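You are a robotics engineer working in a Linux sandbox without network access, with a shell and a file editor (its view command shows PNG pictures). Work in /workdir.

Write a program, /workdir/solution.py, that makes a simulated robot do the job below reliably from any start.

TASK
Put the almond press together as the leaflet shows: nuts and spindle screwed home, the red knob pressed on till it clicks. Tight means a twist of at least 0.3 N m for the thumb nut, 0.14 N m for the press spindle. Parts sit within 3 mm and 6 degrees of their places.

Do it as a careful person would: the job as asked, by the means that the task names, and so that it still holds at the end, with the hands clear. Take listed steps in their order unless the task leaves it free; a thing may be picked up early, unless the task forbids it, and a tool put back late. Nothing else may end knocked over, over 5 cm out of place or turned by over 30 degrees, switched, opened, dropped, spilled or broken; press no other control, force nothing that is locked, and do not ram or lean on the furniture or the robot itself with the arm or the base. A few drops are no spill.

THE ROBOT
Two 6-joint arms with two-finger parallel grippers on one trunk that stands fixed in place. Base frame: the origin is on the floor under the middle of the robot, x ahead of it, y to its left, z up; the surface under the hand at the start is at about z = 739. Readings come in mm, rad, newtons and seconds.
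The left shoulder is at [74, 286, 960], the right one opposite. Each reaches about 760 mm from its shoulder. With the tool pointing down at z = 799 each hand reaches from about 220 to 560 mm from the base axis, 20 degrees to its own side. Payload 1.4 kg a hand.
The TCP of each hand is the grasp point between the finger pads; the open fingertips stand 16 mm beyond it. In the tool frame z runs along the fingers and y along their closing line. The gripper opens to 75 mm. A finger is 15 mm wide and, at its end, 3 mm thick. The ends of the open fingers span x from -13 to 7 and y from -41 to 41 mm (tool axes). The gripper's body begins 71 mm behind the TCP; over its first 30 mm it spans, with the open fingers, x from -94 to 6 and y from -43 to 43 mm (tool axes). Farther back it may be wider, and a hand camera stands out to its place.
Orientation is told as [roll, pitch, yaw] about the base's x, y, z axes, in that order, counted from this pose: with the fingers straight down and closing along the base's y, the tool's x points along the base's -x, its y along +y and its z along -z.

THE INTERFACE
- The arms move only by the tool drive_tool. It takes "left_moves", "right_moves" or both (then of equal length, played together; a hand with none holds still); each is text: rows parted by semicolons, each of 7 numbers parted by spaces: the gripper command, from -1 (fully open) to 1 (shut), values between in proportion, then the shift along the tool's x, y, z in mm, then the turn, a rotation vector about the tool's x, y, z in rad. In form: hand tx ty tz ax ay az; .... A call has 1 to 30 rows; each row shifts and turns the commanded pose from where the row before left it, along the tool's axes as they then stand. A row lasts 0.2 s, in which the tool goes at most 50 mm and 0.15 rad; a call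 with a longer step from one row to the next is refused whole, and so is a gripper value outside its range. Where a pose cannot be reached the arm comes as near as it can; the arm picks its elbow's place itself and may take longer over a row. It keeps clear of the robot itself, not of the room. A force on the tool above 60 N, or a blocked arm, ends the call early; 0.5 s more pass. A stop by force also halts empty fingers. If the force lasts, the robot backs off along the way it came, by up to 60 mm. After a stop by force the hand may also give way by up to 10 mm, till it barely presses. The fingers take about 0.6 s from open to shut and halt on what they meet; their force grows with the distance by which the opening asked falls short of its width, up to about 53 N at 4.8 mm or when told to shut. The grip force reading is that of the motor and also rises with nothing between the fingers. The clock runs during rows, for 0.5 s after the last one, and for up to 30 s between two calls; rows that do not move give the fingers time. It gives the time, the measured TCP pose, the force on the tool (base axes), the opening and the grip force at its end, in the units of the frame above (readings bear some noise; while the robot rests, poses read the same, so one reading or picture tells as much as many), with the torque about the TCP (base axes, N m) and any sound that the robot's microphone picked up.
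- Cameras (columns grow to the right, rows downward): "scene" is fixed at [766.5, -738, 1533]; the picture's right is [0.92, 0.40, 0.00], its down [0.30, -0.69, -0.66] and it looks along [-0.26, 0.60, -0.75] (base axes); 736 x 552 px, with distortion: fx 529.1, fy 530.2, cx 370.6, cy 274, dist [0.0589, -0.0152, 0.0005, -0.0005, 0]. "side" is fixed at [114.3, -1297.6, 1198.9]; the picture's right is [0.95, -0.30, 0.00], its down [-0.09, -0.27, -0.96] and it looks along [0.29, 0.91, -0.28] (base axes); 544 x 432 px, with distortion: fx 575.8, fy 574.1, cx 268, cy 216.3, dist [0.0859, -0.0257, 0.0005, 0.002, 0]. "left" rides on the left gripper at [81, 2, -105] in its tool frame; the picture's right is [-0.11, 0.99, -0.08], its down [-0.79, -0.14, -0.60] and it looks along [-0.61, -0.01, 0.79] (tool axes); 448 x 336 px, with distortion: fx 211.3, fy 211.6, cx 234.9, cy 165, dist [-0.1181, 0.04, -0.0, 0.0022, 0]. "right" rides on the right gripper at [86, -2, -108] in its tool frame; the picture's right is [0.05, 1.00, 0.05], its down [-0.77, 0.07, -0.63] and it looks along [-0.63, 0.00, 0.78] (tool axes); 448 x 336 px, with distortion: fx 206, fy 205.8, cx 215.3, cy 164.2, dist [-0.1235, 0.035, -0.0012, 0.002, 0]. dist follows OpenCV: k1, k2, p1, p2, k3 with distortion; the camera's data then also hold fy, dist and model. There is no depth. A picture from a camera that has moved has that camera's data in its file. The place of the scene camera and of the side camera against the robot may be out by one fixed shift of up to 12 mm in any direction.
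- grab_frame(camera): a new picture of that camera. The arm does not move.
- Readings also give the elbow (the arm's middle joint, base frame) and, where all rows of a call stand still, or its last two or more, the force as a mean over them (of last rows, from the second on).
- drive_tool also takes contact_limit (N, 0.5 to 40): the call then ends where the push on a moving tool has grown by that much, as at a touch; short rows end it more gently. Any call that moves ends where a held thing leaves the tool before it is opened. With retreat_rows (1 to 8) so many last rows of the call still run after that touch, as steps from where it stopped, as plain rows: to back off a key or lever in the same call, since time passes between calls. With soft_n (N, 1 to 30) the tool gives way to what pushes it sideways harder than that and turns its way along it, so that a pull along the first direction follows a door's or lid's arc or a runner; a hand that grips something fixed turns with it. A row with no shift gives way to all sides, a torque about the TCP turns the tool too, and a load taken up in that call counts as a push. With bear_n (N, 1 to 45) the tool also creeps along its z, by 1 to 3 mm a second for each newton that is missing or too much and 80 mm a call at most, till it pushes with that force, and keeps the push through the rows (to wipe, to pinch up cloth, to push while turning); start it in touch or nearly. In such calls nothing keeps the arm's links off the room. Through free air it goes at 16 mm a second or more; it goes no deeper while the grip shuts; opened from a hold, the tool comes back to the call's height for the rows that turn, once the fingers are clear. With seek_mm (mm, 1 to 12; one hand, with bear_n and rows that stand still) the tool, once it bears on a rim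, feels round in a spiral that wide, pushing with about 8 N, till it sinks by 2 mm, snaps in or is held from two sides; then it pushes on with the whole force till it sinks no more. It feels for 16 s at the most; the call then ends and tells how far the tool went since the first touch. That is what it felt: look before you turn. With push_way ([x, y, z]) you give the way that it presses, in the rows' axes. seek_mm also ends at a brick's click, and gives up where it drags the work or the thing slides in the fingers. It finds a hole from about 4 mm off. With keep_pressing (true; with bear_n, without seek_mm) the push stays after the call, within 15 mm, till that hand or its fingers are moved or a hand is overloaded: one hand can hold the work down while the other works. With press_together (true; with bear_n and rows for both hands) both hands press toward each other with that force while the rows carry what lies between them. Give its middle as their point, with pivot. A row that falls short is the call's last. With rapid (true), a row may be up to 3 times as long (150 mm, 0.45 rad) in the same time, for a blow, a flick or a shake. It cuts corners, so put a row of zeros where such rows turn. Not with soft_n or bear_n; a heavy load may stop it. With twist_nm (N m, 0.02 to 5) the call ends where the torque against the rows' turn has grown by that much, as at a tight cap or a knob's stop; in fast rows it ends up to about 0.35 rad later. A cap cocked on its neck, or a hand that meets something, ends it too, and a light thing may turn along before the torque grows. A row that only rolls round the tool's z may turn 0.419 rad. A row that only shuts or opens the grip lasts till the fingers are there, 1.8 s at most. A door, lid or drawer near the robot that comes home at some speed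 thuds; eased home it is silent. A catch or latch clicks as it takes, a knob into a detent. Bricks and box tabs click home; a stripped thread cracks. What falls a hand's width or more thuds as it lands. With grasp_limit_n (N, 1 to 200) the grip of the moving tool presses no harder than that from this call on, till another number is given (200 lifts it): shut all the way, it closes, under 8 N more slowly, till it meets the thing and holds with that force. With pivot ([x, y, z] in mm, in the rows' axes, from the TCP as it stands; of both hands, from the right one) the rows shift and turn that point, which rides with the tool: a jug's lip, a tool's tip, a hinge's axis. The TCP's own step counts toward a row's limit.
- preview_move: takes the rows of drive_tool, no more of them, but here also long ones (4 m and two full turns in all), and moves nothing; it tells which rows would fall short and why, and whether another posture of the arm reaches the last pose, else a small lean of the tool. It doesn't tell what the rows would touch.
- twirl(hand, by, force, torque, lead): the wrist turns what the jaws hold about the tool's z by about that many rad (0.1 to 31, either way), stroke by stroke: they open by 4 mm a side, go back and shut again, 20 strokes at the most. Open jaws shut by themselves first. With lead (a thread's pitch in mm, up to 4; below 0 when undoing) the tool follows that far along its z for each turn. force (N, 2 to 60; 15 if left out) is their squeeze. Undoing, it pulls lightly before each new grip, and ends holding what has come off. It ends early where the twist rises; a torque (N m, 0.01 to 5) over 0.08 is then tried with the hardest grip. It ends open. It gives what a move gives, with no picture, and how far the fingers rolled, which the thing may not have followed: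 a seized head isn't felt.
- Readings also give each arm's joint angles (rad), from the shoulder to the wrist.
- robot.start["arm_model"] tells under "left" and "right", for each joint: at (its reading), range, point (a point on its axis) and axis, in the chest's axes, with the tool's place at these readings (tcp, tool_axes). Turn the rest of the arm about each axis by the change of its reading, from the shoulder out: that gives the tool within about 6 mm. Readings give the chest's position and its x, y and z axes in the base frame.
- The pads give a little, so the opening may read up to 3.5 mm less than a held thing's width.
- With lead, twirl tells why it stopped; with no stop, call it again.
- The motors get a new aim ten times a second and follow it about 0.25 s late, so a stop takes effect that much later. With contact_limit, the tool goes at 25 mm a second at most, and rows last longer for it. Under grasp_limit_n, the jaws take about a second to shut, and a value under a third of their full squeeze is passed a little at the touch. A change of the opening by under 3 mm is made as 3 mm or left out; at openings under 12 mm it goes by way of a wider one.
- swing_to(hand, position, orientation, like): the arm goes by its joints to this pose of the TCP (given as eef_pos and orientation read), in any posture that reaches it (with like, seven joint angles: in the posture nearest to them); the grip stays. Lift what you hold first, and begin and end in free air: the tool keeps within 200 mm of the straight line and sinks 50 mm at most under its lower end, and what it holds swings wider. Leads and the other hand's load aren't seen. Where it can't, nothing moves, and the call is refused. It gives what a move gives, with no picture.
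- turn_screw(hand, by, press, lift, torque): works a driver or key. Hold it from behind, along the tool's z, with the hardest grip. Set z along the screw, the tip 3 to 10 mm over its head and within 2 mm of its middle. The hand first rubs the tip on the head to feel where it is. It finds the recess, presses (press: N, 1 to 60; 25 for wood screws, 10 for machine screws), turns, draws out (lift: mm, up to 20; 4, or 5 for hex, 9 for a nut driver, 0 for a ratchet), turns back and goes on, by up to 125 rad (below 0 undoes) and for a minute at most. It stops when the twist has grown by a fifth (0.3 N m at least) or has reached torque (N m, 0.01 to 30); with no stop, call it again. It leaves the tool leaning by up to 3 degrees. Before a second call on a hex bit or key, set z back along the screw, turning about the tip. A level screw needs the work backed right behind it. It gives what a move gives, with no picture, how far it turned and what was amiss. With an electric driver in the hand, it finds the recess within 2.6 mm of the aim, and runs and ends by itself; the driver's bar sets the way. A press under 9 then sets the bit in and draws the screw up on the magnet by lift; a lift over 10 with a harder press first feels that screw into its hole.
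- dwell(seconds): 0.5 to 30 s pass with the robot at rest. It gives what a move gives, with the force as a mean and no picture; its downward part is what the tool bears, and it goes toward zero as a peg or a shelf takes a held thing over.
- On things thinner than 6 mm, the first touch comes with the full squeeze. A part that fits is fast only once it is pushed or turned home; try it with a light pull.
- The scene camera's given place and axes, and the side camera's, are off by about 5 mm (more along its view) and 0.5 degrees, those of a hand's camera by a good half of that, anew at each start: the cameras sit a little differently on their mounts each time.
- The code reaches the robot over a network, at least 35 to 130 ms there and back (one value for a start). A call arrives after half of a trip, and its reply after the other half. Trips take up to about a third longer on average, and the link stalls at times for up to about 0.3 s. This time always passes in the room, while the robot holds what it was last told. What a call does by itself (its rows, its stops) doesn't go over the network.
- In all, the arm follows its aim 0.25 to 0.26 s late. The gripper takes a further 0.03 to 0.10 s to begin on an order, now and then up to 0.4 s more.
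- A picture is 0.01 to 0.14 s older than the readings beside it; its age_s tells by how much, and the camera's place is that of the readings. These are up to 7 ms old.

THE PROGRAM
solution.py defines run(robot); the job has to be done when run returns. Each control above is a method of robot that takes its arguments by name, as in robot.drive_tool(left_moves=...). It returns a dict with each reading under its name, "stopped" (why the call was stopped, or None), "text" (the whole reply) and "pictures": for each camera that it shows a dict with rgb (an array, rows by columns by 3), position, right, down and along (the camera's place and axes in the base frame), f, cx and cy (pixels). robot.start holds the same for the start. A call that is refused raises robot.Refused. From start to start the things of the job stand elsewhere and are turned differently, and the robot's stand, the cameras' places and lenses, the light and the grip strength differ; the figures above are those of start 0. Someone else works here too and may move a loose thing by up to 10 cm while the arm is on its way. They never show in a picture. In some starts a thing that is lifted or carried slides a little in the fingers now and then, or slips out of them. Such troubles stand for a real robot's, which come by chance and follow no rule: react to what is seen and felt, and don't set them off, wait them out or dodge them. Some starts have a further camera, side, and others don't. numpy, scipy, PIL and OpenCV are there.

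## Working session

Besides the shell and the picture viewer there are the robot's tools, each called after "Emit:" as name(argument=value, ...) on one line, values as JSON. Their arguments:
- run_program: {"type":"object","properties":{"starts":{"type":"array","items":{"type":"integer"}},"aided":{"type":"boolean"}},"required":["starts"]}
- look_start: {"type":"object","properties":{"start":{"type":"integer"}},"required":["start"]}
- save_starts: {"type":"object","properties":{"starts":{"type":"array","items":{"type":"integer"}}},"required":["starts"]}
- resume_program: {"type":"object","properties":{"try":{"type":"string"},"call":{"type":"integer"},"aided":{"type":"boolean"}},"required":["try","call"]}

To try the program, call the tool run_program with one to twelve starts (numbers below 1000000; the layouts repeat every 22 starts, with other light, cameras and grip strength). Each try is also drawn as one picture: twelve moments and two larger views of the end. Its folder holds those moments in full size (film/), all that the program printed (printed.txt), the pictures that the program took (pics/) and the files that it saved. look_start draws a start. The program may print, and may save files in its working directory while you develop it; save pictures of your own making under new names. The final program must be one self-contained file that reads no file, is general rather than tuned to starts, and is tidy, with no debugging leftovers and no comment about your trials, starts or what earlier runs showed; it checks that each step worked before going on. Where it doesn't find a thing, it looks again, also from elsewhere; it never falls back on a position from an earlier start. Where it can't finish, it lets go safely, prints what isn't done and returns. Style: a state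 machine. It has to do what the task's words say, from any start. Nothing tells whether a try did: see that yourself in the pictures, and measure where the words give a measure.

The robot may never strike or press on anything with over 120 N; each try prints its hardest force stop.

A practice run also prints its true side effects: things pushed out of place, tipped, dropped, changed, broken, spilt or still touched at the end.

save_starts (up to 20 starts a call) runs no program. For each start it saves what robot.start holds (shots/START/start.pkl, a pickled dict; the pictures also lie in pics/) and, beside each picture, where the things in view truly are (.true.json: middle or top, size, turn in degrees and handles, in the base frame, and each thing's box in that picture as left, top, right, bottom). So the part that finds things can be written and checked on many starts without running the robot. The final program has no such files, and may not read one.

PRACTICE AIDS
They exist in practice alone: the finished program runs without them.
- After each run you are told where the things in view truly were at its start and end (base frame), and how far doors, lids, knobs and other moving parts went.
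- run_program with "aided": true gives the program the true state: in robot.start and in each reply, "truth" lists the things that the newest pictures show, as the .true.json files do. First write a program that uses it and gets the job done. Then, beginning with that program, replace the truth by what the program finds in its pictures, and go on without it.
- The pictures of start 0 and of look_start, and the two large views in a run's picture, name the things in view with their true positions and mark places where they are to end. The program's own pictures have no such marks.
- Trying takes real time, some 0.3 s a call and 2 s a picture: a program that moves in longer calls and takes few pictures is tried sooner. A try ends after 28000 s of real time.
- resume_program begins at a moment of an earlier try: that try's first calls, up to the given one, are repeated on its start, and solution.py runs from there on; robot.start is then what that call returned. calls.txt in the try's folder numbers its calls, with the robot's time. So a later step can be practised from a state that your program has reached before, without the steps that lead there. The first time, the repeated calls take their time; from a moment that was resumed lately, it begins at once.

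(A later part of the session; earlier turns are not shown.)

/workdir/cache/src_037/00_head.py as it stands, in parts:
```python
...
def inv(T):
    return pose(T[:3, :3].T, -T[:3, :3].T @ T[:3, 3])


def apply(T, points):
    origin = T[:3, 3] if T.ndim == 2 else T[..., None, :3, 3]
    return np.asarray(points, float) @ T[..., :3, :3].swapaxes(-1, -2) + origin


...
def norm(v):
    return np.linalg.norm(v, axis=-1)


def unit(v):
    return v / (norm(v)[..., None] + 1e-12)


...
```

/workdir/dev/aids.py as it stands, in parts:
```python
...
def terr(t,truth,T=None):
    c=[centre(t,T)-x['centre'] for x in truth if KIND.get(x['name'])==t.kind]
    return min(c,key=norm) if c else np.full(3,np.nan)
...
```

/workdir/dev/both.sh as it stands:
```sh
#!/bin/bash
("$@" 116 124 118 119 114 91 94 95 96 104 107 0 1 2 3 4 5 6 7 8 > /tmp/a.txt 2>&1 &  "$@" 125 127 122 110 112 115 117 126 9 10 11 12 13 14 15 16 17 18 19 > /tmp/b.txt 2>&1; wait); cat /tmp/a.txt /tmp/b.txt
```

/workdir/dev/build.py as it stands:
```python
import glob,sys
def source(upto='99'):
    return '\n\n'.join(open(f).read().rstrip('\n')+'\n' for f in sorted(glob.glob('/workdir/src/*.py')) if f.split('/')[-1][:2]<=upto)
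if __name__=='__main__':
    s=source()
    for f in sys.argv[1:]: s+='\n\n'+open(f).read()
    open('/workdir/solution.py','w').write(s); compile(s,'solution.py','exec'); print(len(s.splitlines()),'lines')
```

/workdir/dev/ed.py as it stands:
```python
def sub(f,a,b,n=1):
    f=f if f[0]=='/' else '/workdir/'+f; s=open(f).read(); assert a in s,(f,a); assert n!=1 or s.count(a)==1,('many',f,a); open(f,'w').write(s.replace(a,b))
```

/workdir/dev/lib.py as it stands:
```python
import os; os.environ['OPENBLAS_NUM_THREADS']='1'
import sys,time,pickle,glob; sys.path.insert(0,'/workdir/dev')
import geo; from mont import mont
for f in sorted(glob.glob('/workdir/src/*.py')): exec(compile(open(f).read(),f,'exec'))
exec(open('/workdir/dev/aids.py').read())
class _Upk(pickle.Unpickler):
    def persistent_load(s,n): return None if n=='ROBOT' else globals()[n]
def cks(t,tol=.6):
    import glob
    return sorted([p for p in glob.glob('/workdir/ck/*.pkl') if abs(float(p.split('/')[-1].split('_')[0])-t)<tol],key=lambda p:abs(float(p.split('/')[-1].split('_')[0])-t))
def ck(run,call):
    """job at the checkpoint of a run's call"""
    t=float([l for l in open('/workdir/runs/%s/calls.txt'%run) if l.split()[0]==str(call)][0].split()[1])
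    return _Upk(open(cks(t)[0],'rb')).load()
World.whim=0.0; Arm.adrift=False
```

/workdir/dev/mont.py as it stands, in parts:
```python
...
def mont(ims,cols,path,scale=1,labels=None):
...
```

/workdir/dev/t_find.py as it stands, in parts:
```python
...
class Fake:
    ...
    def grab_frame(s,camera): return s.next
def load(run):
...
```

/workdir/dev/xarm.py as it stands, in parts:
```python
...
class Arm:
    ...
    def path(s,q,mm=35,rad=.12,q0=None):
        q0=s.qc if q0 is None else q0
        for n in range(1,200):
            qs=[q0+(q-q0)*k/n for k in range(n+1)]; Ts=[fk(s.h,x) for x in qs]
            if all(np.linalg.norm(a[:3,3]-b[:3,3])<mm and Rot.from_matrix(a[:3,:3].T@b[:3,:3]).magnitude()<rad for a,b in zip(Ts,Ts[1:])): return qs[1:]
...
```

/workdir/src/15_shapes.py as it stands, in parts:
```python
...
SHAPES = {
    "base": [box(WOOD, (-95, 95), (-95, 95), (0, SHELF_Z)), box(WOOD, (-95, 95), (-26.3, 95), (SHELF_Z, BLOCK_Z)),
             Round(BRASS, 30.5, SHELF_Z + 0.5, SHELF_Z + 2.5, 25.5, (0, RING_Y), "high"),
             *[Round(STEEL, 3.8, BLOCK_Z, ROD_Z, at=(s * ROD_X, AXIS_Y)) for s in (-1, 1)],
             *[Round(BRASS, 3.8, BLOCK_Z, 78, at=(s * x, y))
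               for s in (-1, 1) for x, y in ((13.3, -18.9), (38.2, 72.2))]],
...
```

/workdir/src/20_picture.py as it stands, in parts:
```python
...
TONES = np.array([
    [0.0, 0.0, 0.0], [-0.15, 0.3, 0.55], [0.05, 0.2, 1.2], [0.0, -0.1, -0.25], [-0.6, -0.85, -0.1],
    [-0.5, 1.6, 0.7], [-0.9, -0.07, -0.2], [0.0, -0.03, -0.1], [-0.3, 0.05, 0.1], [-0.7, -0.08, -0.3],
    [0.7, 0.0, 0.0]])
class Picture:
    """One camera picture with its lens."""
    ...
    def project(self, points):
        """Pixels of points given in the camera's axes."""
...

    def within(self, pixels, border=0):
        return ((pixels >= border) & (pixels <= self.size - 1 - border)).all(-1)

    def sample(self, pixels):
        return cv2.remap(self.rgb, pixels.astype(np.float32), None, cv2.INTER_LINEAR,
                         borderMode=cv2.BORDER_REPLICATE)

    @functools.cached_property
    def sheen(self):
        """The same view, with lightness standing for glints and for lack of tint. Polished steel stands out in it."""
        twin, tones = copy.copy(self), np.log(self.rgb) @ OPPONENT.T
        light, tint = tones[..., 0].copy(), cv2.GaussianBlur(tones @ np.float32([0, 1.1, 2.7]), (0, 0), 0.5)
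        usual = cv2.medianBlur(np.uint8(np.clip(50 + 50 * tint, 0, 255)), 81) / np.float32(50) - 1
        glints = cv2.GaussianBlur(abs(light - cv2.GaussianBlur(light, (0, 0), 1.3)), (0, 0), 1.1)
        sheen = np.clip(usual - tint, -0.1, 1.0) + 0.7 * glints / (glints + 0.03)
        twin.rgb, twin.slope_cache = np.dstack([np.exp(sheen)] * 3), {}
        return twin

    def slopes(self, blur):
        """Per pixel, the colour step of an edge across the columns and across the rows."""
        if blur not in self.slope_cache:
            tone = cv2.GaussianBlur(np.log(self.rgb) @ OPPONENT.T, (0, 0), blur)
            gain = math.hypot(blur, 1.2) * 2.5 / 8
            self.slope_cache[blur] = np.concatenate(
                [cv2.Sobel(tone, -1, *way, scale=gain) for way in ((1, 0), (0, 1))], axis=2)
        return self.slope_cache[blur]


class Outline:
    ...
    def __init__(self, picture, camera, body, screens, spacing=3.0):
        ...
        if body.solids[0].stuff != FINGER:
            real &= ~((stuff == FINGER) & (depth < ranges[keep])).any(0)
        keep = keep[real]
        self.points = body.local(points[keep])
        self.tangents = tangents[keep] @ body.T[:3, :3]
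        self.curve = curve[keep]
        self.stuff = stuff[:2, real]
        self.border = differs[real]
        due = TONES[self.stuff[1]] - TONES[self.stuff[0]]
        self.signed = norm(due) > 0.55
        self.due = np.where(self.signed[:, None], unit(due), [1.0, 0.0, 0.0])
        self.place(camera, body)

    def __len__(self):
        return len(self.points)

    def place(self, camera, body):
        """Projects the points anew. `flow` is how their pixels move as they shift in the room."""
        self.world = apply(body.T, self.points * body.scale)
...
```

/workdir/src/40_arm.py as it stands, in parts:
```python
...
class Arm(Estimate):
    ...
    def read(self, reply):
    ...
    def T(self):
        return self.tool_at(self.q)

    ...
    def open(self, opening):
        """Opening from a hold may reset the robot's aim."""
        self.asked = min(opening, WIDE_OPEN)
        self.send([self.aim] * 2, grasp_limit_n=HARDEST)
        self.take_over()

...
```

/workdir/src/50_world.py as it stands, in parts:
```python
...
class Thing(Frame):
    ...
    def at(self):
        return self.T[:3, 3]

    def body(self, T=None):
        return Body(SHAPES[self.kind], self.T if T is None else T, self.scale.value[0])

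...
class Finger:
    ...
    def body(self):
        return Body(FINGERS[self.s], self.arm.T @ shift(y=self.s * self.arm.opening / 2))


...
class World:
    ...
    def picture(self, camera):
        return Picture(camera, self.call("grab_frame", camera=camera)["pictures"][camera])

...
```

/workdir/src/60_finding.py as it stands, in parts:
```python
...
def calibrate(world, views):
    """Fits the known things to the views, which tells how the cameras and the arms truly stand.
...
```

```bash
cd /workdir && python3 dev/build.py; (python3 dev/t_find.py 160 330 331 332 333 334 > /tmp/a.txt 2>&1 & python3 dev/t_find.py 335 336 337 338 339 340 > /tmp/b.txt 2>&1; wait); cat /tmp/a.txt /tmp/b.txt; python3 - <<'E'
import pickle
for o in pickle.load(open('/workdir/cache/o160.pkl','rb')):
    if o[0]=='nut': print(o[:4],[tuple(round(float(x),2) for x in g[:3]) for g in o[4]])
E
```

```text
2701 lines
160 25s ds 0.001 z -1.5 err [ 4. -2.] [1.3 1.1] leaf [6. 5.] 0.97 0.51 missing ['nut'] wrong [] top 6 230 455
330 28s ds 0.001 z -3.4 err [ 4. -4.] [0.7 1.8] leaf [nan nan] 0.96 0.56 missing [] wrong [] top 4 230 545
331 27s ds 0.000 z -3.1 err [-3. -3.] [1.2 2.2] leaf [nan nan] 1.05 0.52 missing [] wrong [] top -15 265 505
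332 24s ds 0.001 z -1.4 err [7. 3.] [1.  1.3] leaf [nan nan] 0.93 0.48 missing [] wrong [] top 6 245 510
333 21s ds 0.001 z -1.2 err [-2.  3.] [0.6 0.7] leaf [nan nan] 0.99 0.59 missing [] wrong [] top -1 245 620
334 21s ds -0.004 z 1.4 err [-2.  0.] [1.1 0.8] leaf [nan nan] 0.94 0.57 missing [] wrong [] top 7 195 710
335 20s ds 0.001 z 0.6 err [-6.  0.] [0.9 1.1] leaf [nan nan] 1.00 0.61 missing [] wrong [] top -14 255 590
336 28s ds 0.006 z -1.7 err [ 5. -5.] [1.8 2.2] leaf [4. 1.] 0.96 0.52 missing ['nut'] wrong [] top 5 235 455
337 26s ds -0.002 z 0.3 err [-1. -0.] [0.7 1.4] leaf [nan nan] 0.94 0.59 missing [] wrong [] top 9 210 450
338 25s ds 0.001 z -2.1 err [ 1. -0.] [0.8 1.5] leaf [-5. 10.] 1.04 0.60 missing [] wrong [] top 13 235 715
339 23s ds 0.001 z -1.7 err [5. 1.] [0.8 1.3] leaf [nan nan] 1.00 0.55 missing [] wrong [] top -12 210 845
340 21s ds 0.002 z -1.5 err [1. 3.] [0.5 1. ] leaf [nan nan] 0.93 0.59 missing [] wrong [] top 3 235 730
('nut', 0.42, 2, True) [(10.86, 0.42, 0.54), (11.52, 0.42, 0.54), (11.06, 0.42, 0.54), (11.96, 0.42, 0.54), (10.95, 0.41, 0.54)]
('nut', 0.42, 2, False) [(16.49, 0.07, 0.15), (16.78, 0.07, 0.15), (17.76, 0.07, 0.15), (19.76, 0.05, 0.15), (19.51, 0.04, 0.15)]
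('nut', 0.36, 12, False) [(10.71, 0.16, 0.32), (10.95, 0.16, 0.32), (11.2, 0.15, 0.32), (11.39, 0.14, 0.32), (306.98, 0.13, 0.13)]
('nut', 0.26, 12, False) [(10.37, 0.16, 0.31), (10.8, 0.15, 0.31), (10.81, 0.15, 0.31), (306.8, 0.13, 0.13), (297.16, 0.11, 0.13)]
```

```bash
cd /workdir && grep -n "TABLE, " src/10_solids.py; cat > /tmp/z.py <<'E'
exec(open('/workdir/dev/lib.py').read())
import json
def proj(f,P):
    j=json.load(open(f[:-4]+'.json')); j['rgb']=cv2.imread(f)[...,::-1]; p=Picture('x',j)
    return p,p.project(apply(inv(p.told),np.array([P],float)))[0],j['rgb']
for f in ['runs/041_start160/pics/000_scene.png','runs/041_start336/pics/000_scene.png']+glob.glob('runs/*_start94/pics/000_scene.png')[:1]+glob.glob('runs/*_start116/pics/000_scene.png')[:1]+glob.glob('runs/*_start28/pics/000_scene.png')[:1]+glob.glob('shots/226/pics/*scene.png'):
    p,uv,im=proj(f,[379,-530,755]); u,v=uv.astype(int); c=im[v-20:v+20,u-20:u+20].reshape(-1,3).astype(int)
    o=np.argsort(-c[:,:2].sum(1)); print(f,c[o[50:100]].mean(0).round(),np.median(c,0),np.percentile(im.reshape(-1,3),99.99,axis=0))
E
python3 /tmp/z.py
```

```text
3:TABLE, WOOD, BRASS, STEEL, GREEN, RED, BLACK, CREAM, MESH, FINGER, SHINE = range(11)
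runs/041_start160/pics/000_scene.png [243. 250. 204.] [160. 159. 142.] [246. 252. 249.]
runs/041_start336/pics/000_scene.png [246. 246. 210.] [141.  134.5 110. ] [249. 248. 212.]
runs/024_start94/pics/000_scene.png [176. 136. 113.] [150.5 114.   92. ] [249.   231.37 226.  ]
runs/035_start116/pics/000_scene.png [188. 175. 140.] [154. 130.  89.] [255. 236. 220.]
shots/226/pics/000_scene.png [243. 198. 111.] [175. 159. 138.] [246. 211. 209.]
```

```bash
cd /workdir && python3 - <<'E'
import sys; sys.path.insert(0,'dev')
from ed import sub
sub('src/20_picture.py','''    def slopes(self, blur):''','''    @functools.cached_property
    def glare(self):
        """Which pixels lie near a patch that is far brighter than most of the picture."""
        green = self.rgb[..., 1]
        return cv2.dilate(cv2.erode(green, None), None, iterations=8) > 1.25 * np.percentile(green, 70)

    def slopes(self, blur):''')
sub('src/20_picture.py','''        due = TONES[self.stuff[1]] - TONES[self.stuff[0]]
        self.signed = norm(due) > 0.55
        self.due = np.where(self.signed[:, None], unit(due), [1.0, 0.0, 0.0])
        self.place(camera, body)
''','''        self.place(camera, body)
        due = TONES[self.stuff[1]] - TONES[self.stuff[0]]
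        self.signed = norm(due) > 0.55
        if body.solids is SHAPES["nut"]:  # a glint washes the tint out of its top
            self.signed &= ~picture.glare[tuple(self.pixels.astype(int).T[::-1])]
        self.due = np.where(self.signed[:, None], unit(due), [1.0, 0.0, 0.0])
''')
E
(python3 dev/t_find.py 160 > /tmp/a.txt 2>&1 & python3 dev/t_find.py 336 > /tmp/b.txt 2>&1; wait); cat /tmp/a.txt /tmp/b.txt; cat > /tmp/n.py <<'E'
exec(open('/workdir/dev/lib.py').read())
for i in sys.argv[1:]:
  for o in pickle.load(open(f'/workdir/cache/o{i}.pkl','rb')):
    if o[0]=='nut': print(o[:4],[tuple(round(float(x),2) for x in g[:3]) for g in o[4]])
  w,V,TH=pickle.load(open(f'/workdir/cache/d{i}.pkl','rb'))
  for t,q in calibrate(w,V).items():
    if t.kind=='nut': print(t.at.round(),terr(t,TH).round(1),np.round(q,2))
E
python3 /tmp/n.py 160 336; cat src/50_world.py
```

```text
160 19s ds 0.000 z -1.1 err [ 4. -2.] [1.5 1.1] leaf [7. 2.] 0.98 0.52 missing [] wrong [] top 6 230 455
336 25s ds 0.007 z -1.9 err [ 5. -5.] [1.8 2.3] leaf [5. 1.] 0.96 0.51 missing [] wrong [] top 6 230 445
('nut', 0.42, 2, True) [(11.39, 0.49, 0.54), (10.41, 0.49, 0.54), (10.42, 0.49, 0.54), (10.5, 0.49, 0.54), (12.79, 0.48, 0.54)]
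('nut', 0.42, 2, True) [(12.08, 0.54, 0.15), (13.2, 0.53, 0.15), (10.42, 0.52, 0.15), (9.56, 0.52, 0.15), (9.68, 0.51, 0.15)]
[ 383. -533.  737.] [ 3.7 -3.1 -1.1] [1.   0.74 0.73 0.71 0.73 1.  ]
[ 305. -393.  737.] [ 3.3 -3.3 -1.2] [1.   0.83 0.88 0.77 0.74 0.93]
('nut', 0.42, 2, True) [(14.65, 0.6, 0.47), (14.34, 0.59, 0.47), (14.86, 0.58, 0.47), (13.59, 0.58, 0.47), (13.5, 0.57, 0.47)]
('nut', 0.42, 2, True) [(15.61, 0.54, 0.12), (86.4, 0.44, 0.17), (89.43, 0.43, 0.17), (88.22, 0.43, 0.17), (88.14, 0.43, 0.17)]
('nut', 0.36, 12, True) [(3.77, 0.51, 0.54), (4.08, 0.51, 0.54), (4.23, 0.5, 0.54), (3.9, 0.5, 0.54), (5.09, 0.49, 0.54)]
('nut', 0.36, 12, True) [(4.92, 0.41, 0.37), (3.4, 0.4, 0.37), (4.94, 0.4, 0.37), (7.35, 0.4, 0.37), (6.77, 0.38, 0.37)]
[ 382. -536.  737.] [ 2.9 -6.4 -2. ] [0.97 0.79 0.82 0.67 0.8  0.93]
[ 305. -395.  737.] [ 2.8 -5.3 -2. ] [1.   0.85 1.   0.73 0.73 1.  ]
# ---------------------------------------------------------------- the room as the cameras show it

def flat(across, turn=0.0, height=0.05, tip=0.0):
    """Sigmas of a pose that is mostly free in the level plane."""
    return np.array([across, across, height, tip, tip, turn])


STAND = Body([box(FINGER, (-140, 172), (-445, 445), (815, 863), False), Round(FINGER, 35, 860, 1600, at=(-40, 0)),
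              *(Round(FINGER, 45, 860, 990, at=at[:2]) for at in SHOULDER.values())], np.eye(4))


class Thing(Frame):
    """A thing of the kit. It rides on the table, on the press's base or on a hand."""

    def __init__(self, world, kind):
        super().__init__(world.belief, world.table, np.eye(4), np.zeros(6))
        self.kind = kind
        self.scale = Estimate(world.belief, np.ones(1), [0.04]) if kind == "leaflet" else world.scale
        self.found = False
        self.seat = None

    @property
    def at(self):
        return self.T[:3, 3]

    def body(self, T=None):
        return Body(SHAPES[self.kind], self.T if T is None else T, self.scale.value[0])

    def play(self, point, sigmas):
        """Modes of error for shifts, and for turns about a point of the parent's frame."""
        return pose_twists(np.eye(3), point - self.value[:3, 3]) * sigmas

    def point(self, x=0.0, y=0.0, z=0.0):
        """The thing's pose, shifted by nominal lengths along its own axes."""
        return self.T @ pose(p=self.scale.value * [x, y, z])


class Finger:
    """Lets a finger be measured like a thing, which tells how its hand's camera sits."""

    def __init__(self, arm, s):
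        self.arm, self.s, self.twists, self.scale = arm, s, arm.twists, None

    def body(self):
        return Body(FINGERS[self.s], self.arm.T @ shift(y=self.s * self.arm.opening / 2))


class Sighting:
    """One thing in one picture."""

    def __init__(self, thing, picture, camera, screens):
        self.thing, self.picture = thing, picture
        body = thing.body()
        others = [b for b in screens if b.solids is not body.solids or norm(b.T[:3, 3] - body.T[:3, 3]) > 1e-6]
        self.outline = Outline(picture, camera, body, others)

    def link(self, camera_twists):
        """How the thing's twist against the camera, and its size, follow from the filter's errors."""
        twists = self.thing.twists() - camera_twists
        return np.vstack([twists, self.thing.scale.link([[1.0]]) if self.thing.scale else 0 * twists[:1]])

    def motion(self, camera):
        """Pixel motion (n, 2, 7) for that twist and size."""
        body, outline = self.thing.body(), self.outline
        outline.place(camera, body)
        return np.dstack([outline.motion(np.zeros(3)), outline.growth(body.T[:3, 3])])

    def evidence(self, camera, reach):
        """Normal equations for them. Each edge as a whole may seem a little off, and so may the thing."""
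        outline, motion = self.outline, self.motion(camera)
        offset, clear = outline.match(reach)
        weight = 4 * clear * np.where(outline.border, 1, 0.3) / (1 + (offset / (0.4 * reach)) ** 2)
        curves = outline.curve[:, None] == np.unique(outline.curve)
        doubts = np.hstack([curves * math.hypot(0.35, 0.3 / outline.pixel), 0.15 * outline.normals])
        rows = np.column_stack([np.einsum("ni,nid->nd", outline.normals, motion), offset, doubts])
        H = rows.T @ (rows * weight[:, None])
        H = H[:8, :8] - H[:8, 8:] @ np.linalg.solve(H[8:, 8:] + np.eye(len(H) - 8), H[8:, :8])
        return H[:7, :7], H[:7, 7]

    def quality(self, camera, within=1.2):
        """The share of the outline that lies on an edge of the picture."""
        self.outline.place(camera, self.thing.body())
        offset, clear = self.outline.match(within + 0.8)
        return float(np.mean(((abs(offset) < within) & (clear > 0.25))[self.outline.border]))


class World:
    """The robot, its cameras and the things, kept up to date from readings and pictures."""

    def __init__(self, robot):
        self.robot, start = robot, robot.start
        self.rng = np.random.default_rng(1)
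        self.whim = 0.0  # how much chance weighs in the choice of grips, lest a failed one be tried over and over
        self.belief = Belief()
        self.scale = Estimate(self.belief, np.ones(1), [0.025])
        self.table = Frame(self.belief, None, shift(z=739), flat(0, height=8))
        self.arms = {side: Arm(self, side, start) for side in SHOULDER}
        self.fixed = [name for name in ("scene", "side") if name in start["pictures"]]
        self.cameras = {side: arm.camera for side, arm in self.arms.items()}
        for name in self.fixed:
            told = Picture(name, start["pictures"][name]).told
            self.cameras[name] = Frame(self.belief, None, told, [7, 7, 7, 0.007, 0.007, 0.007])
        self.things = [Thing(self, kind) for kind in [*SHAPES, "tube", "nut"]]
        self.reply, self.heard, self.mover = start, "", None
        self.top, self.walls = None, []

    def call(self, control, **arguments):
        try:
            reply = getattr(self.robot, control)(**arguments)
        except self.robot.Refused as refusal:
            raise Trouble(f"{control} was refused: {refusal}") from refusal
        if control != "grab_frame":
            self.heard += reply["text"]
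            self.read(reply)
        return reply

    def read(self, reply):
        self.reply = reply
        for arm in self.arms.values():
            arm.read(reply)

    def picture(self, camera):
        return Picture(camera, self.call("grab_frame", camera=camera)["pictures"][camera])

    def all(self, kind):
        return [thing for thing in self.things if thing.kind == kind]

    def the(self, kind):
        return self.all(kind)[0]

    def known(self):
        return [thing for thing in self.things if thing.found and (not thing.seat or thing.parent.found)]

    def other(self, arm):
        return next(other for other in self.arms.values() if other is not arm)

    @property
    def size(self):
        return self.scale.value[0]

    @property
    def level(self):
        return self.table.T[2, 3]

    def robot_bodies(self):
        return [STAND, *(body for arm in self.arms.values() for body in arm.bodies())]

    def sightings(self, picture, things):
        camera = self.cameras[picture.camera].T
        screens = [thing.body() for thing in self.known()] + self.robot_bodies()
        sightings = [Sighting(thing, picture, camera, screens) for thing in things]
        return [sighting for sighting in sightings if sighting.outline.border.sum() >= 6]

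    def fit(self, picture, things, least=0.4, roam=np.inf):
        """Lays the things' outlines on the picture and learns from those that fit at `least` so well.

        Returns the quality of the fit for each thing that ought to show.
        """
        belief, camera = self.belief, self.cameras[picture.camera]
        sightings = self.sightings(picture, things)
        if not sightings:
            return {}
        saved, twists = belief.save(), camera.twists()
        links = [s.link(twists) for s in sightings]
        modes = belief.modes(np.vstack(links))
        motions = [s.motion(camera.T) @ (link @ modes) for s, link in zip(sightings, links)]
        drawn = best_draw([s.outline for s in sightings], motions, self.rng, roam)
        belief.correct(modes @ drawn)
        qualities = {}
        for reaches, within in (((4, 3), 1.8), ((2, 1.5, 1.5), 1.2)):
            sightings, twists = self.sightings(picture, [s.thing for s in sightings]), camera.twists()
            links = [s.link(twists) @ modes for s in sightings]
            for reach in reaches:
                H, g, eye = np.eye(len(drawn)), -drawn, camera.T
                for sighting, link in zip(sightings, links):
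                    matrix, vector = sighting.evidence(eye, reach)
                    H, g = H + link.T @ matrix @ link, g + link.T @ vector
                step = np.linalg.solve(H, g)
                drawn = drawn + step
                belief.correct(modes @ step)
            qualities.update({s.thing: s.quality(camera.T, within) for s in sightings})
            sightings = [s for s in sightings if qualities[s.thing] >= least]
            if not sightings:
                belief.restore(saved)
                return qualities
        belief.spread -= modes @ (np.eye(len(H)) - np.linalg.inv(H)) @ modes.T
        return qualities

    def anchor(self, picture, but=(), roam=np.inf):
        """Settles where the picture was taken from, by the things that are nearest in it."""
        camera = self.cameras[picture.camera].T
        things = [thing for thing in self.known() if thing not in but and thing.kind != "leaflet"
                  and picture.within(picture.project(apply(inv(camera), thing.at)), -100)]
        things.sort(key=lambda thing: (thing.kind != "base") * norm(thing.at - camera[:3, 3]))
        return self.fit(picture, things[:16 if picture.camera in self.fixed else 9], 0.45, roam)

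    def track(self, picture, thing, doubts):
        """Measures a thing that may have shifted, trying ever wider doubts. None if it is hidden."""
        start = self.belief.save()
        best, outcome = None, start
        for sigmas in doubts:
            self.belief.restore(start)
            thing.loosen(sigmas)
            quality = self.fit(picture, [thing]).get(thing)
            if quality is not None and (best is None or quality > best + 0.1):
                best, outcome = quality, self.belief.save() if quality >= 0.4 else start
            if best is None or best > 0.85:
                break
        self.belief.restore(outcome)
        return best
```

```bash
cd /workdir && python3 - <<'E'
import sys; sys.path.insert(0,'dev')
from ed import sub
sub('src/20_picture.py','''        """Which pixels lie near a patch that is far brighter than most of the picture."""
        green = self.rgb[..., 1]
        return cv2.dilate(cv2.erode(green, None), None, iterations=8) > 1.25 * np.percentile(green, 70)
''','''        """Which pixels lie near a broad patch that is far brighter than most of the picture."""
        bright = np.uint8(self.rgb[..., 1] > 1.25 * np.percentile(self.rgb[..., 1], 70))
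        return cv2.dilate(cv2.medianBlur(bright, 9), None, iterations=9) > 0
''')
E
(python3 dev/t_find.py 160 > /tmp/a.txt 2>&1 & python3 dev/t_find.py 336 > /tmp/b.txt 2>&1; wait); cat /tmp/a.txt /tmp/b.txt; python3 /tmp/n.py 160 336; cat src/75_handling.py
```

```text
160 19s ds 0.000 z -1.2 err [ 4. -2.] [1.4 1.1] leaf [5. 8.] 0.97 0.52 missing [] wrong [] top 6 230 455
336 25s ds 0.006 z -1.6 err [ 5. -4.] [2.2 2. ] leaf [4. 2.] 0.95 0.51 missing [] wrong [] top 6 235 445
('nut', 0.42, 2, True) [(10.86, 0.42, 0.54), (11.52, 0.42, 0.54), (11.06, 0.42, 0.54), (11.96, 0.42, 0.54), (10.95, 0.41, 0.54)]
('nut', 0.42, 2, True) [(12.08, 0.54, 0.15), (12.52, 0.53, 0.15), (9.54, 0.53, 0.15), (9.56, 0.52, 0.15), (9.68, 0.51, 0.15)]
[ 383. -533.  737.] [ 3.6 -3.1 -1.2] [1.   0.74 0.73 0.71 0.73 1.  ]
[ 305. -393.  737.] [ 3.3 -3.3 -1.3] [1.   0.87 0.94 0.77 0.74 0.89]
('nut', 0.42, 2, True) [(14.64, 0.6, 0.47), (14.43, 0.6, 0.47), (14.13, 0.59, 0.47), (14.34, 0.59, 0.47), (13.71, 0.58, 0.47)]
('nut', 0.42, 2, True) [(15.61, 0.54, 0.12), (89.64, 0.34, 0.17), (89.1, 0.34, 0.17), (89.85, 0.33, 0.17), (88.98, 0.33, 0.17)]
('nut', 0.36, 12, True) [(5.66, 0.52, 0.54), (3.47, 0.51, 0.54), (5.88, 0.5, 0.54), (3.99, 0.5, 0.54), (3.06, 0.49, 0.54)]
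('nut', 0.36, 12, True) [(6.39, 0.41, 0.37), (4.79, 0.4, 0.37), (7.03, 0.4, 0.37), (4.5, 0.39, 0.37), (4.12, 0.39, 0.37)]
[ 382. -536.  737.] [ 3.2 -5.9 -1.6] [0.97 0.79 0.82 0.67 0.8  0.93]
[ 305. -395.  737.] [ 3.1 -5.  -1.6] [1.   0.85 1.   0.73 0.73 0.96]
# ---------------------------------------------------------------- picking up and setting down

# The pan is loose between its pins. This is how far each part of its stack moves before the pan goes along.
PAN_PLAY = {"pan": 0.0, "sieve": 0.8, "basket": 2.0, "ram": 2.8, "cap": 3.3}


class Seat:
    """Where a part belongs: a place on its host, and how deep it goes in or over from the top."""

    def __init__(self, world, kind, host, place, depth):
        self.base, self.host = world.the("base"), world.the(host)
        self.kind, self.place, self.nominal_depth = kind, place, depth

    @property
    def depth(self):
        return self.nominal_depth * self.host.scale.value[0]

    def pose(self, height=0.0):
        return pose(self.base.T[:3, :3], self.host.point(*self.place)[:3, 3] + height * UP)

    def nearest(self, thing):
        """Of the like poses that a part can have here, the one nearest to its own."""
        return min(self.pose() @ spins(HOLDS[self.kind].turns), key=lambda T: norm(gap(T, thing.T)[3:]))

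    def take(self, thing):
        """Notes that a part has been left here, and may have sunk the rest of its way."""
        T = self.nearest(thing)
        x, y, height = thing.at - T[:3, 3]
        thing.seat = self
        thing.put(self.base, shift(x / 2, y / 2, np.clip(height / 3, 0, 5)) @ T,
                  flat(1.2 + math.hypot(x, y) / 3, 0.03, np.clip(height / 3, 1.5, 5), 0.025))

    def holds(self, thing):
        """Whether a part sits right. One that has sunk into a deep seat is centred by it, whatever it seems."""
        miss = gap(self.nearest(thing), thing.T)
        return norm(miss[:2]) < min(self.depth, 8) and miss[2] < 3 and norm(miss[3:5]) < 0.09 and abs(miss[5]) < 0.09

    def off_axis(self, thing):
        """The level way from the spindle's axis to a part."""
        return (thing.at - self.base.point(y=AXIS_Y)[:3, 3]) * [1, 1, 0]


def grasp(arm, T, rise, width, squeeze):
    """Comes straight down on a tool pose and shuts the jaws on something of about this width."""
    above = shift(z=rise) @ T
    arm.follow(arm.line(above, 40.0), settle=3)
    arm.move(T, speed=30.0, within=1.5)
    arm.shut(squeeze)
    if not max(width - 5.5, 0.4) < arm.opening < width + 5.5:
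        raise Trouble(f"the jaws shut to {arm.opening:.1f} mm, not to {width:.0f}")


def pick(plan, thing):
    """Takes a thing up after a close look. False, with nothing touched, if the plan no longer suits."""
    arm, hold, rise = plan.arm, hold_for(thing, plan.grip), headroom(thing)
    world, planned = arm.world, thing.T @ plan.grip
    arm.asked = WIDE_OPEN
    travel(arm, arm.solve(shift(z=rise) @ planned))
    if not still_there(world, arm.side, thing):
        search(world, thing)
        return False
    T = thing.T @ plan.grip
    if norm(gap(planned, T) * [1, 1, 0.5, 0, 0, 60]) > 8 or np.isnan(arm.solve(np.array([T, shift(z=rise) @ T]))).any():
        return False
    arm.asked = gape(hold)
    grasp(arm, T, rise - 8, hold.width * world.size, hold.squeeze)
    # A rim that is pinched aslant rocks into line with the pads, as far as their opening tells.
    slant, slant_left = math.asin(plan.grip[2, 1]) * (thing.kind in RIM_RADII), max(arm.opening - 3, 0) / 9
    bite, ideal = pose(p=BITE), inv(slanted(plan.grip, slant - np.clip(slant, -slant_left, slant_left)))
    slid = gap(bite, inv(arm.T) @ T @ bite) * [1, 0, 1, 0, 1, 0]
    thing.put(arm, arm.T @ nudge(bite, slid) @ inv(bite) @ ideal, np.zeros(6))
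    firm, pinched = [1.2, 0.4, 1.0, 0.012, 0.025, 0.02], [1.2, 0.8, 1, 0.05 + 0.2 * abs(slant), 0.04, 0.1]
    thing.loosen(thing.play(BITE, firm if hold.width > 8 else pinched))
    arm.held, arm.load, thing.seat = thing, hold.weight, None
    arm.follow(arm.line(shift(z=rise) @ T, 35.0))
    return True


def let_go(arm):
    """Opens the jaws round the held thing and draws the hand off upward."""
    kind, arm.held, arm.load = arm.held.kind, None, 0.0
    arm.open(arm.opening + 2 * HOLDS[kind].room - 2)
    withdraw(arm, 60.0 if kind == "tube" else 35.0)


def back_off(arm):
    """Lifts the hand off whatever it is at, with the jaws opened unless they still hold a part."""
    if arm.held and (arm.slipped or arm.opening < 0.3):
        arm.held.put(arm.world.table, arm.held.T, np.zeros(6))
        arm.held, arm.load = None, 0.0
    arm.take_over()
    if not arm.held and arm.asked < 10:
        arm.open(arm.opening + 16)
    for _ in range(5):
        here, above = Space(arm).clearance(np.array([arm.q, arm.solve(shift(z=35) @ arm.T)]))
        if here < 12 and not above < min(here, 0) - 8:
            withdraw(arm, 35)


def withdraw(arm, rise):
    """Lifts the hand straight up, as far as the arm goes."""
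    path = arm.solve(np.array([shift(z=share * rise) @ arm.T for share in eased(2 + int(rise / 8))]))
    path = path[~np.isnan(path[:, 0])]
    if len(path):
        arm.follow(path, touching=True)


def carry(arm, target):
    """Takes the held thing to a pose in free air, and sees how it sits in the jaws by now."""
    thing, world = arm.held, arm.world
    travel(arm, arm.through([target @ inv(thing.value)])[0])
    picture = world.picture(arm.side)
    world.anchor(picture, but=[thing])
    world.track(picture, thing, [thing.play(BITE, k * np.array([1, 0.1, 1, 0.01, 0.03, 0.005])) for k in (0.5, 4)])


def set_down(arm, targets):
    """Sets the held thing on the table at one of some poses."""
    thing, world = arm.held, arm.world
    target = inv(world.table.T) @ targets[handiest(arm, targets, 30)]
    make_way(arm)
    carry(arm, shift(z=30) @ world.table.T @ target)
    target = world.table.T @ target
    arm.move(shift(z=6) @ target @ inv(thing.value), speed=30.0)
    arm.follow(arm.line(shift(z=-3) @ target @ inv(thing.value), 10.0), touching=True)
    thing.put(world.table, pose(target[:3, :3], [*thing.at[:2], target[2, 3]]), flat(1.2, 0.015))
    let_go(arm)
    if not still_there(world, arm.side, thing):
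        search(world, thing)


class Fitting:
    """Brings the held part into its seat, watched by both hands' cameras and the fixed one."""

    def __init__(self, arm, seat):
        self.arm, self.world, self.thing, self.seat = arm, arm.world, arm.held, seat
        turns = spins(HOLDS[seat.kind].turns)
        self.turn = turns[handiest(arm, seat.pose() @ turns, seat.depth + 14)]
        self.cameras = [arm.side, "scene"]

    def tool(self, height, aside=(0, 0)):
        """The tool pose that has the part so high above its seat."""
        return shift(*aside) @ self.seat.pose(height) @ self.turn @ inv(self.thing.value)

    def angles(self, height, aside):
        return self.arm.pinpoint(self.tool(height, aside), self.thing.value[:3, 3])

    def height(self):
        return self.thing.at[2] - self.seat.pose()[2, 3]

    def astray(self):
        return norm((self.thing.at - self.seat.pose()[:3, 3])[:2]) > 7

    def watch(self):
        parts = [thing for thing in self.world.known() if thing.seat or thing.kind == "base" or thing is self.thing]
        return measure(self.world, self.cameras, parts)[self.thing]

    def approach(self):
        arm, helper = self.arm, self.world.other(self.arm)
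        carry(arm, self.seat.pose(self.seat.depth + 14) @ self.turn)
        if look_at(helper, self.thing.at, [self.thing, self.seat.host], unlike=arm.camera.T[:3, 3]):
            self.cameras.append(helper.side)
        self.watch()

    def line_up(self, aside):
        """Sets the wrist so that a dip of the shoulder alone leads the part into the seat's mouth."""
        arm = self.arm
        for attempt in range(6):
            mouth = self.angles(self.seat.depth, aside)
            if attempt == 5 or norm((mouth - arm.q)[3:] * [250, 180, 80]) < 0.45:
                return mouth
            arm.turn_joints(np.concatenate([arm.q[:3], mouth[3:]]), 2, settle=4)

    def dip(self, aside, depth):
        """Dips the part so deep into the mouth. Where the shoulder's arc slants, the wrist soon has to help."""
        arm, mouth = self.arm, self.line_up(aside)
        goal, reach = arm.q, arm.reach(self.thing.at) - 20
        slants = self.thing.at[2] < SHOULDER[arm.side][2] - 0.2 * reach
        goal[1] = mouth[1] + (2.5 if slants else depth) / reach
        arm.turn_joints(goal, 2 + int(abs(goal[1] - arm.q[1]) * reach / 1.6), touching=True)
        if slants:
            arm.turn_joints(self.angles(self.seat.depth - depth, aside), 4, touching=True)

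    def enter(self):
        """Pecks at the mouth, looking anew each time and trying ever further round it, till the part goes in."""
        arm, thing, depth = self.arm, self.thing, self.seat.depth
        for attempt in range(12):
            aside = 0.9 * math.sqrt(max(attempt - 1, 0)) * heading(2.4 * attempt)[:2]
            if self.astray():
                withdraw(arm, max(depth + 14 - self.height(), 0))
                arm.move(self.tool(depth + 14, aside), speed=20.0, within=3.0)
            arm.move(self.tool(depth + 4.5, aside), speed=20.0, within=2.0)
            self.watch()
            if not self.astray():
                self.dip(aside, min(depth + 3, 8))
            if self.height() < max(depth - 4, 1.8) and not self.astray():
                return
            thing.loosen(thing.play(BITE, [0.5, 0.1, 0.5, 0.01, 0.02, 0.003]))
            withdraw(arm, 5)
        raise Trouble(f"the {thing.kind} does not go in")

    def lower(self):
        """Takes the part down to the bottom of its seat, with a small circling where it sticks."""
        arm = self.arm
        arm.follow(arm.line(self.tool(-3), 18.0), touching=True)
        for radius in (2, 3.5, 5):
            if self.height() < 2.5:
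                return
            circle = [self.tool(max(self.height() - 8, -3), radius * heading(angle)[:2])
                      for angle in np.linspace(0, 2 * PI, 12)]
            arm.follow(arm.through([arm.T, *circle]), touching=True)
            arm.follow(arm.line(self.tool(-3), 18.0), touching=True)
        if self.astray():
            raise Trouble(f"the {self.thing.kind} has gone down beside its seat")

    def shove(self, place):
        """Brings the part to a place just off the bottom of its seat, pushing along what it sits in."""
        aside, lead = (place - self.seat.pose()[:3, 3])[:2], np.zeros(2)
        for _ in range(5):
            self.arm.turn_joints(self.angles(1.5, aside + lead), 2, settle=3, touching=True)
            short = (place - self.thing.at)[:2]
            if norm(short) < 0.7:
                return
            lead = np.clip(lead + 0.8 * short, -7, 7)

    def centre(self):
        """Draws the pan under the spindle's axis by the held part, and then sets that part there too."""
        pan, thing = self.world.the("pan"), self.thing
        for attempt in range(3):
            for part in (part for part in map(self.world.the, PAN_PLAY) if part.seat):
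                part.loosen(flat(1.5, 0.02))
            self.watch()
            axis, stray = self.seat.base.point(y=AXIS_Y)[:3, 3], self.seat.off_axis(pan)
            if norm(stray) < 1.4 or thing is pan or attempt == 2:
                break
            self.shove(axis - PAN_PLAY[thing.kind] * unit(stray))
        if norm(self.seat.off_axis(thing)) > 0.8:
            self.shove(axis)

    def release(self):
        self.seat.take(self.thing)
        let_go(self.arm)


def watch_press(world, cameras, pushed=1.0):
    """Measures the press as it stands, which a hand may have pushed by about so many mm."""
    base = world.the("base")
    base.loosen(flat(pushed, 0.012 * pushed))
    return measure(world, cameras, [base, *(thing for thing in world.known() if thing.seat)])


def inspect(world, thing, cameras):
    """Measures a part at its seat, and again from new places unless it plainly sits right. False if it isn't there."""
    if cameras and watch_press(world, cameras)[thing] >= 0.5 and thing.seat.holds(thing):
        return True
    near, far = sorted(world.arms.values(), key=lambda arm: arm.reach(thing.at))
    make_way(near)
    look_at(near, thing.at, [thing])
    look_at(far, thing.at, [thing], unlike=near.camera.T[:3, 3])
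    thing.loosen(flat(2.0, 0.05, 2.5, 0.05))
    return watch_press(world, [near.side, far.side, "scene"])[thing] >= 0.3
```

```bash
cd /workdir; cat dev/m.py; ls runs/040_start162/pics/*scene.png | sed 's/.*\///; s/_scene.png//' | sort -n | tr '\n' ' '; head -5 runs/040_start162/calls.txt
```

```text
"""m.py RUN cols scale n1 n2 ... : montage of overlays"""
import sys,glob,cv2; sys.path.insert(0,'/workdir/dev'); from mont import mont
run=glob.glob('/workdir/runs/%s*'%sys.argv[1])[0]; fs=[f for n in sys.argv[4:] for k in (range(int(n.split('-')[0]),int(n.split('-')[-1])+1)) for f in glob.glob('%s/ov%04d_*'%(run,k))]
mont([cv2.imread(f)[...,::-1][:672,:896] if 'scene' not in f else cv2.imread(f)[...,::-1][200:872,250:1146] for f in fs],int(sys.argv[2]),'/workdir/v/a.png',float(sys.argv[3]),[f.split('/')[-1] for f in fs])
000 008 040 094 096 098 100 102 104 119 128 133 143 145 161 170 176 188 190 203 212 217 228 238 252 261 270 283 294 305 307 319 327 332 339 346 353 359 361 370 378 386 394 402 429 436 444 452 460 468 476 502 512 520 527 535 543 550 561 563 575 582 588 599 607 615 617 633 641 648 655 662 664 678 684 690 698 712 714 725 732 737 748 750 763 771 776 786 788 804 812 818 829 838 944 947 950 953 956 959 962 965 972 980 990 1001 1008 1013 1026 1034 1131 1134 1137 1140 1143 1146 1149 1152 1155 1162 1170 1178 1185 1195 1203 1271 1274 1281 1291 1298 1305 1315 1322 1 0.8 s swing_to
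2 1.6 s swing_to
3 2.5 s swing_to
4 5.3 s drive_tool
5 6.1 s swing_to
```

```bash
cd /workdir && cat > dev/p.py <<'E'
"""p.py RUN cols scale crop(x0,y0,x1,y1|-) cam n1 n2-n3 ... : montage of raw pictures"""
import sys,glob,cv2; sys.path.insert(0,'/workdir/dev'); from mont import mont
run=glob.glob('/workdir/runs/%s*'%sys.argv[1])[0]; fs=[f for n in sys.argv[6:] for k in (range(int(n.split('-')[0]),int(n.split('-')[-1])+1)) for f in glob.glob('%s/pics/%03d_%s*.png'%(run,k,sys.argv[5].strip('-')))]
c=[0,0,9999,9999] if sys.argv[4]=='-' else list(map(int,sys.argv[4].split(',')))
mont([cv2.imread(f)[c[1]:c[3],c[0]:c[2],::-1].copy() for f in fs],int(sys.argv[2]),'/workdir/v/a.png',float(sys.argv[3]),[f.split('/')[-1][:-4] for f in fs])
E
python3 dev/p.py 040_start162 8 1.5 320,130,440,250 scene 429-665
```

```text
(no output)
```

View /workdir/v/a.png

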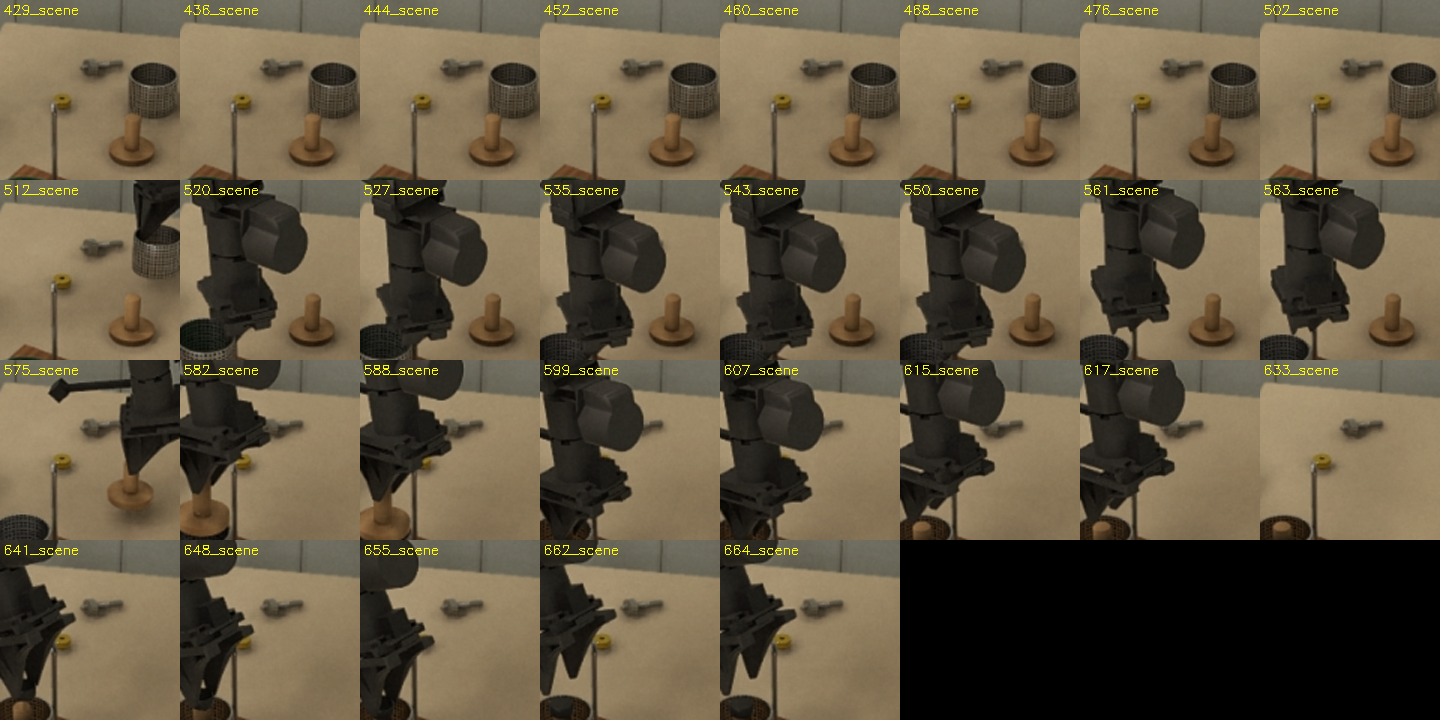

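```bash
cd /workdir && cat > dev/x_probe.py <<'E'
import numpy as np
def run(robot):
    T={}
    for c in ('left','right','scene'):
        for t in robot.grab_frame(camera=c).get('truth',[]): T[t['name']]=t
    b=T['press base']; a=np.radians(b['yaw']); R=np.array([[np.cos(a),-np.sin(a)],[np.sin(a),np.cos(a)]]); s=sum(b['size'])/584
    print('base',b['centre'],b['yaw'],round(s,3))
    print('; '.join('%s %s z%.1f t%s'%(n.split()[1],(R.T@(np.array(T[n]['centre'][:2])-b['centre'][:2])-[0,(33.6-19.55*(n=='drip pan'))*s]).round(1),T[n]['centre'][2],T[n]['tilt']) for n in ('drip pan','sieve plate','pulp basket','press ram','thrust cap','press yoke','press spindle') if n in T))
E
cp dev/x_probe.py solution.py
```

```text
(no output)
```

Emit:
resume_program(try="040_start162", call=662, aided=true)

```text
start 162: the program ran to its end; ended at 1267 s after 3 calls; force stops 0; side effects: ap post1 is still touched; picture: runs/042_start162/film.png
truly, at the start (base frame, mm): press base middle [620.0, 189.0, 833.0], turned 90.0 degrees; catch cup middle [477.0, 330.0, 751.0], turned 51.0 degrees; cup strainer middle [176.0, 527.0, 745.0], turned -36.0 degrees; drip pan middle [387.0, 190.0, 744.0], turned -51.0 degrees; sieve plate middle [372.0, -44.0, 742.0], turned -152.0 degrees; pulp basket middle [407.0, 592.0, 761.0], turned 108.0 degrees; press ram middle [428.0, 452.0, 765.0], turned -6.0 degrees; thrust cap middle [376.0, -174.0, 739.0], turned -179.0 degrees; press yoke middle [503.0, -145.0, 742.0], turned 124.0 degrees; spacer tube middle [579.0, 3.0, 788.0], turned 140.0 degrees; spacer tube middle [593.0, -58.0, 788.0], turned 139.0 degrees; press spindle middle [479.0, 25.0, 743.0], turned -110.0 degrees; press knob middle [416.0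, -246.0, 740.0], turned -3.0 degrees; thumb nut middle [411.0, 21.0, 741.0], turned -141.0 degrees; thumb nut middle [277.0, 531.0, 741.0], turned -37.0 degrees; almond press leaflet middle [621.0, 543.0, 873.0], turned -78.0 degrees
truly, at the end (base frame, mm): press base middle [421.0, 163.0, 833.0], turned 82.0 degrees; catch cup middle [483.0, 156.0, 772.0], turned 23.0 degrees; cup strainer middle [482.0, 156.0, 788.0], turned -83.0 degrees; drip pan middle [407.0, 165.0, 816.0], turned 80.0 degrees; sieve plate middle [388.0, 168.0, 819.0], turned -129.0 degrees; pulp basket middle [388.0, 168.0, 843.0], turned 17.0 degrees; press ram middle [387.0, 169.0, 846.0], turned -43.0 degrees; thrust cap middle [386.0, 169.0, 877.0], turned -136.0 degrees; press yoke middle [503.0, -145.0, 742.0], turned 124.0 degrees; spacer tube middle [579.0, 3.0, 788.0], turned 140.0 degrees; spacer tube middle [377.0, 91.0, 989.0], turned 167.0 degrees; press spindle middle [291.0, 661.0, 743.0], turned 0.0 degrees; press knob middle [416.0, -246.0, 740.0], turned -3.0 degrees; thumb nut middle [411.0, 21.0, 741.0], turned -141.0 degrees; thumb nut middle [277.0, 531.0, 741.0], turned -37.0 degrees; spindle holder middle [594.0, -58.0, 747.0], turned -77.0 degrees
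base [421.0, 163.0, 833.0] 82.0 1.01
pan [ 0.  -0.1] z816.0 t0; plate [ 0.4 -0.6] z819.0 t0; basket [ 0.4 -0.6] z843.0 t0; ram [1.2 0.6] z846.0 t0; cap [1.1 1.5] z877.0 t0; yoke [-293.6 -158. ] z742.0 t0; spindle [475.1 164.1] z743.0 t82
```

Emit:
resume_program(try="040_start162", call=1155, aided=true)

```text
start 162: the program ran to its end; ended at 2259 s after 3 calls; force stops 0; side effects: ap spindle is still touched; picture: runs/043_start162/film.png
truly, at the start (base frame, mm): press base middle [620.0, 189.0, 833.0], turned 90.0 degrees; catch cup middle [477.0, 330.0, 751.0], turned 51.0 degrees; cup strainer middle [176.0, 527.0, 745.0], turned -36.0 degrees; drip pan middle [387.0, 190.0, 744.0], turned -51.0 degrees; sieve plate middle [372.0, -44.0, 742.0], turned -152.0 degrees; pulp basket middle [407.0, 592.0, 761.0], turned 108.0 degrees; press ram middle [428.0, 452.0, 765.0], turned -6.0 degrees; thrust cap middle [376.0, -174.0, 739.0], turned -179.0 degrees; press yoke middle [503.0, -145.0, 742.0], turned 124.0 degrees; spacer tube middle [579.0, 3.0, 788.0], turned 140.0 degrees; spacer tube middle [593.0, -58.0, 788.0], turned 139.0 degrees; press spindle middle [479.0, 25.0, 743.0], turned -110.0 degrees; press knob middle [416.0, -246.0, 740.0], turned -3.0 degrees; thumb nut middle [411.0, 21.0, 741.0], turned -141.0 degrees; thumb nut middle [277.0, 531.0, 741.0], turned -37.0 degrees; almond press leaflet middle [621.0, 543.0, 873.0], turned -78.0 degrees
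truly, at the end (base frame, mm): press base middle [422.0, 163.0, 833.0], turned 82.0 degrees; catch cup middle [483.0, 155.0, 772.0], turned 23.0 degrees; cup strainer middle [482.0, 156.0, 788.0], turned -83.0 degrees; drip pan middle [407.0, 165.0, 816.0], turned 80.0 degrees; pulp basket middle [388.0, 168.0, 843.0], turned 17.0 degrees; press ram middle [388.0, 169.0, 846.0], turned -43.0 degrees; thrust cap middle [387.0, 169.0, 877.0], turned -136.0 degrees; press yoke middle [389.0, 168.0, 917.0], turned 82.0 degrees; spacer tube middle [399.0, 242.0, 856.0], turned 156.0 degrees; spacer tube middle [378.0, 94.0, 856.0], turned 167.0 degrees; press spindle middle [390.0, 168.0, 974.0], turned 71.0 degrees; press knob middle [416.0, -246.0, 740.0], turned -3.0 degrees; thumb nut middle [378.0, 93.0, 928.0], turned 53.0 degrees; thumb nut middle [413.0, 544.0, 741.0], turned 34.0 degrees; spindle holder middle [592.0, -58.0, 747.0], turned -76.0 degrees
base [422.0, 163.0, 833.0] 82.0 1.01
pan [-0.1  0.9] z816.0 t0; basket [0.2 0.4] z843.0 t0; ram [1.2 0.6] z846.0 t0; cap [1.1 1.5] z877.0 t0; yoke [ 0.4 -0.6] z917.0 t0; spindle [ 0.5 -1.6] z974.0 t1
```

```bash
cd /workdir && python3 dev/build.py && python3 dev/lint.py; timeout 570 dev/both.sh python3 dev/t_find.py | awk '{print}' | grep -v "missing \[\] wrong \[\]"; wc -l /tmp/a.txt /tmp/b.txt
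```

```text
2709 lines
unused local edges eye
2709 lines; over 120: 0 over 125: 0 over 130: 0 max 120
117 25s ds 0.004 z -1.9 err [ 0. -0.] [1.  1.6] leaf [nan nan] 0.91 0.51 missing ['basket'] wrong [] top 9 210 460
  20 /tmp/a.txt
  19 /tmp/b.txt
  39 total
```

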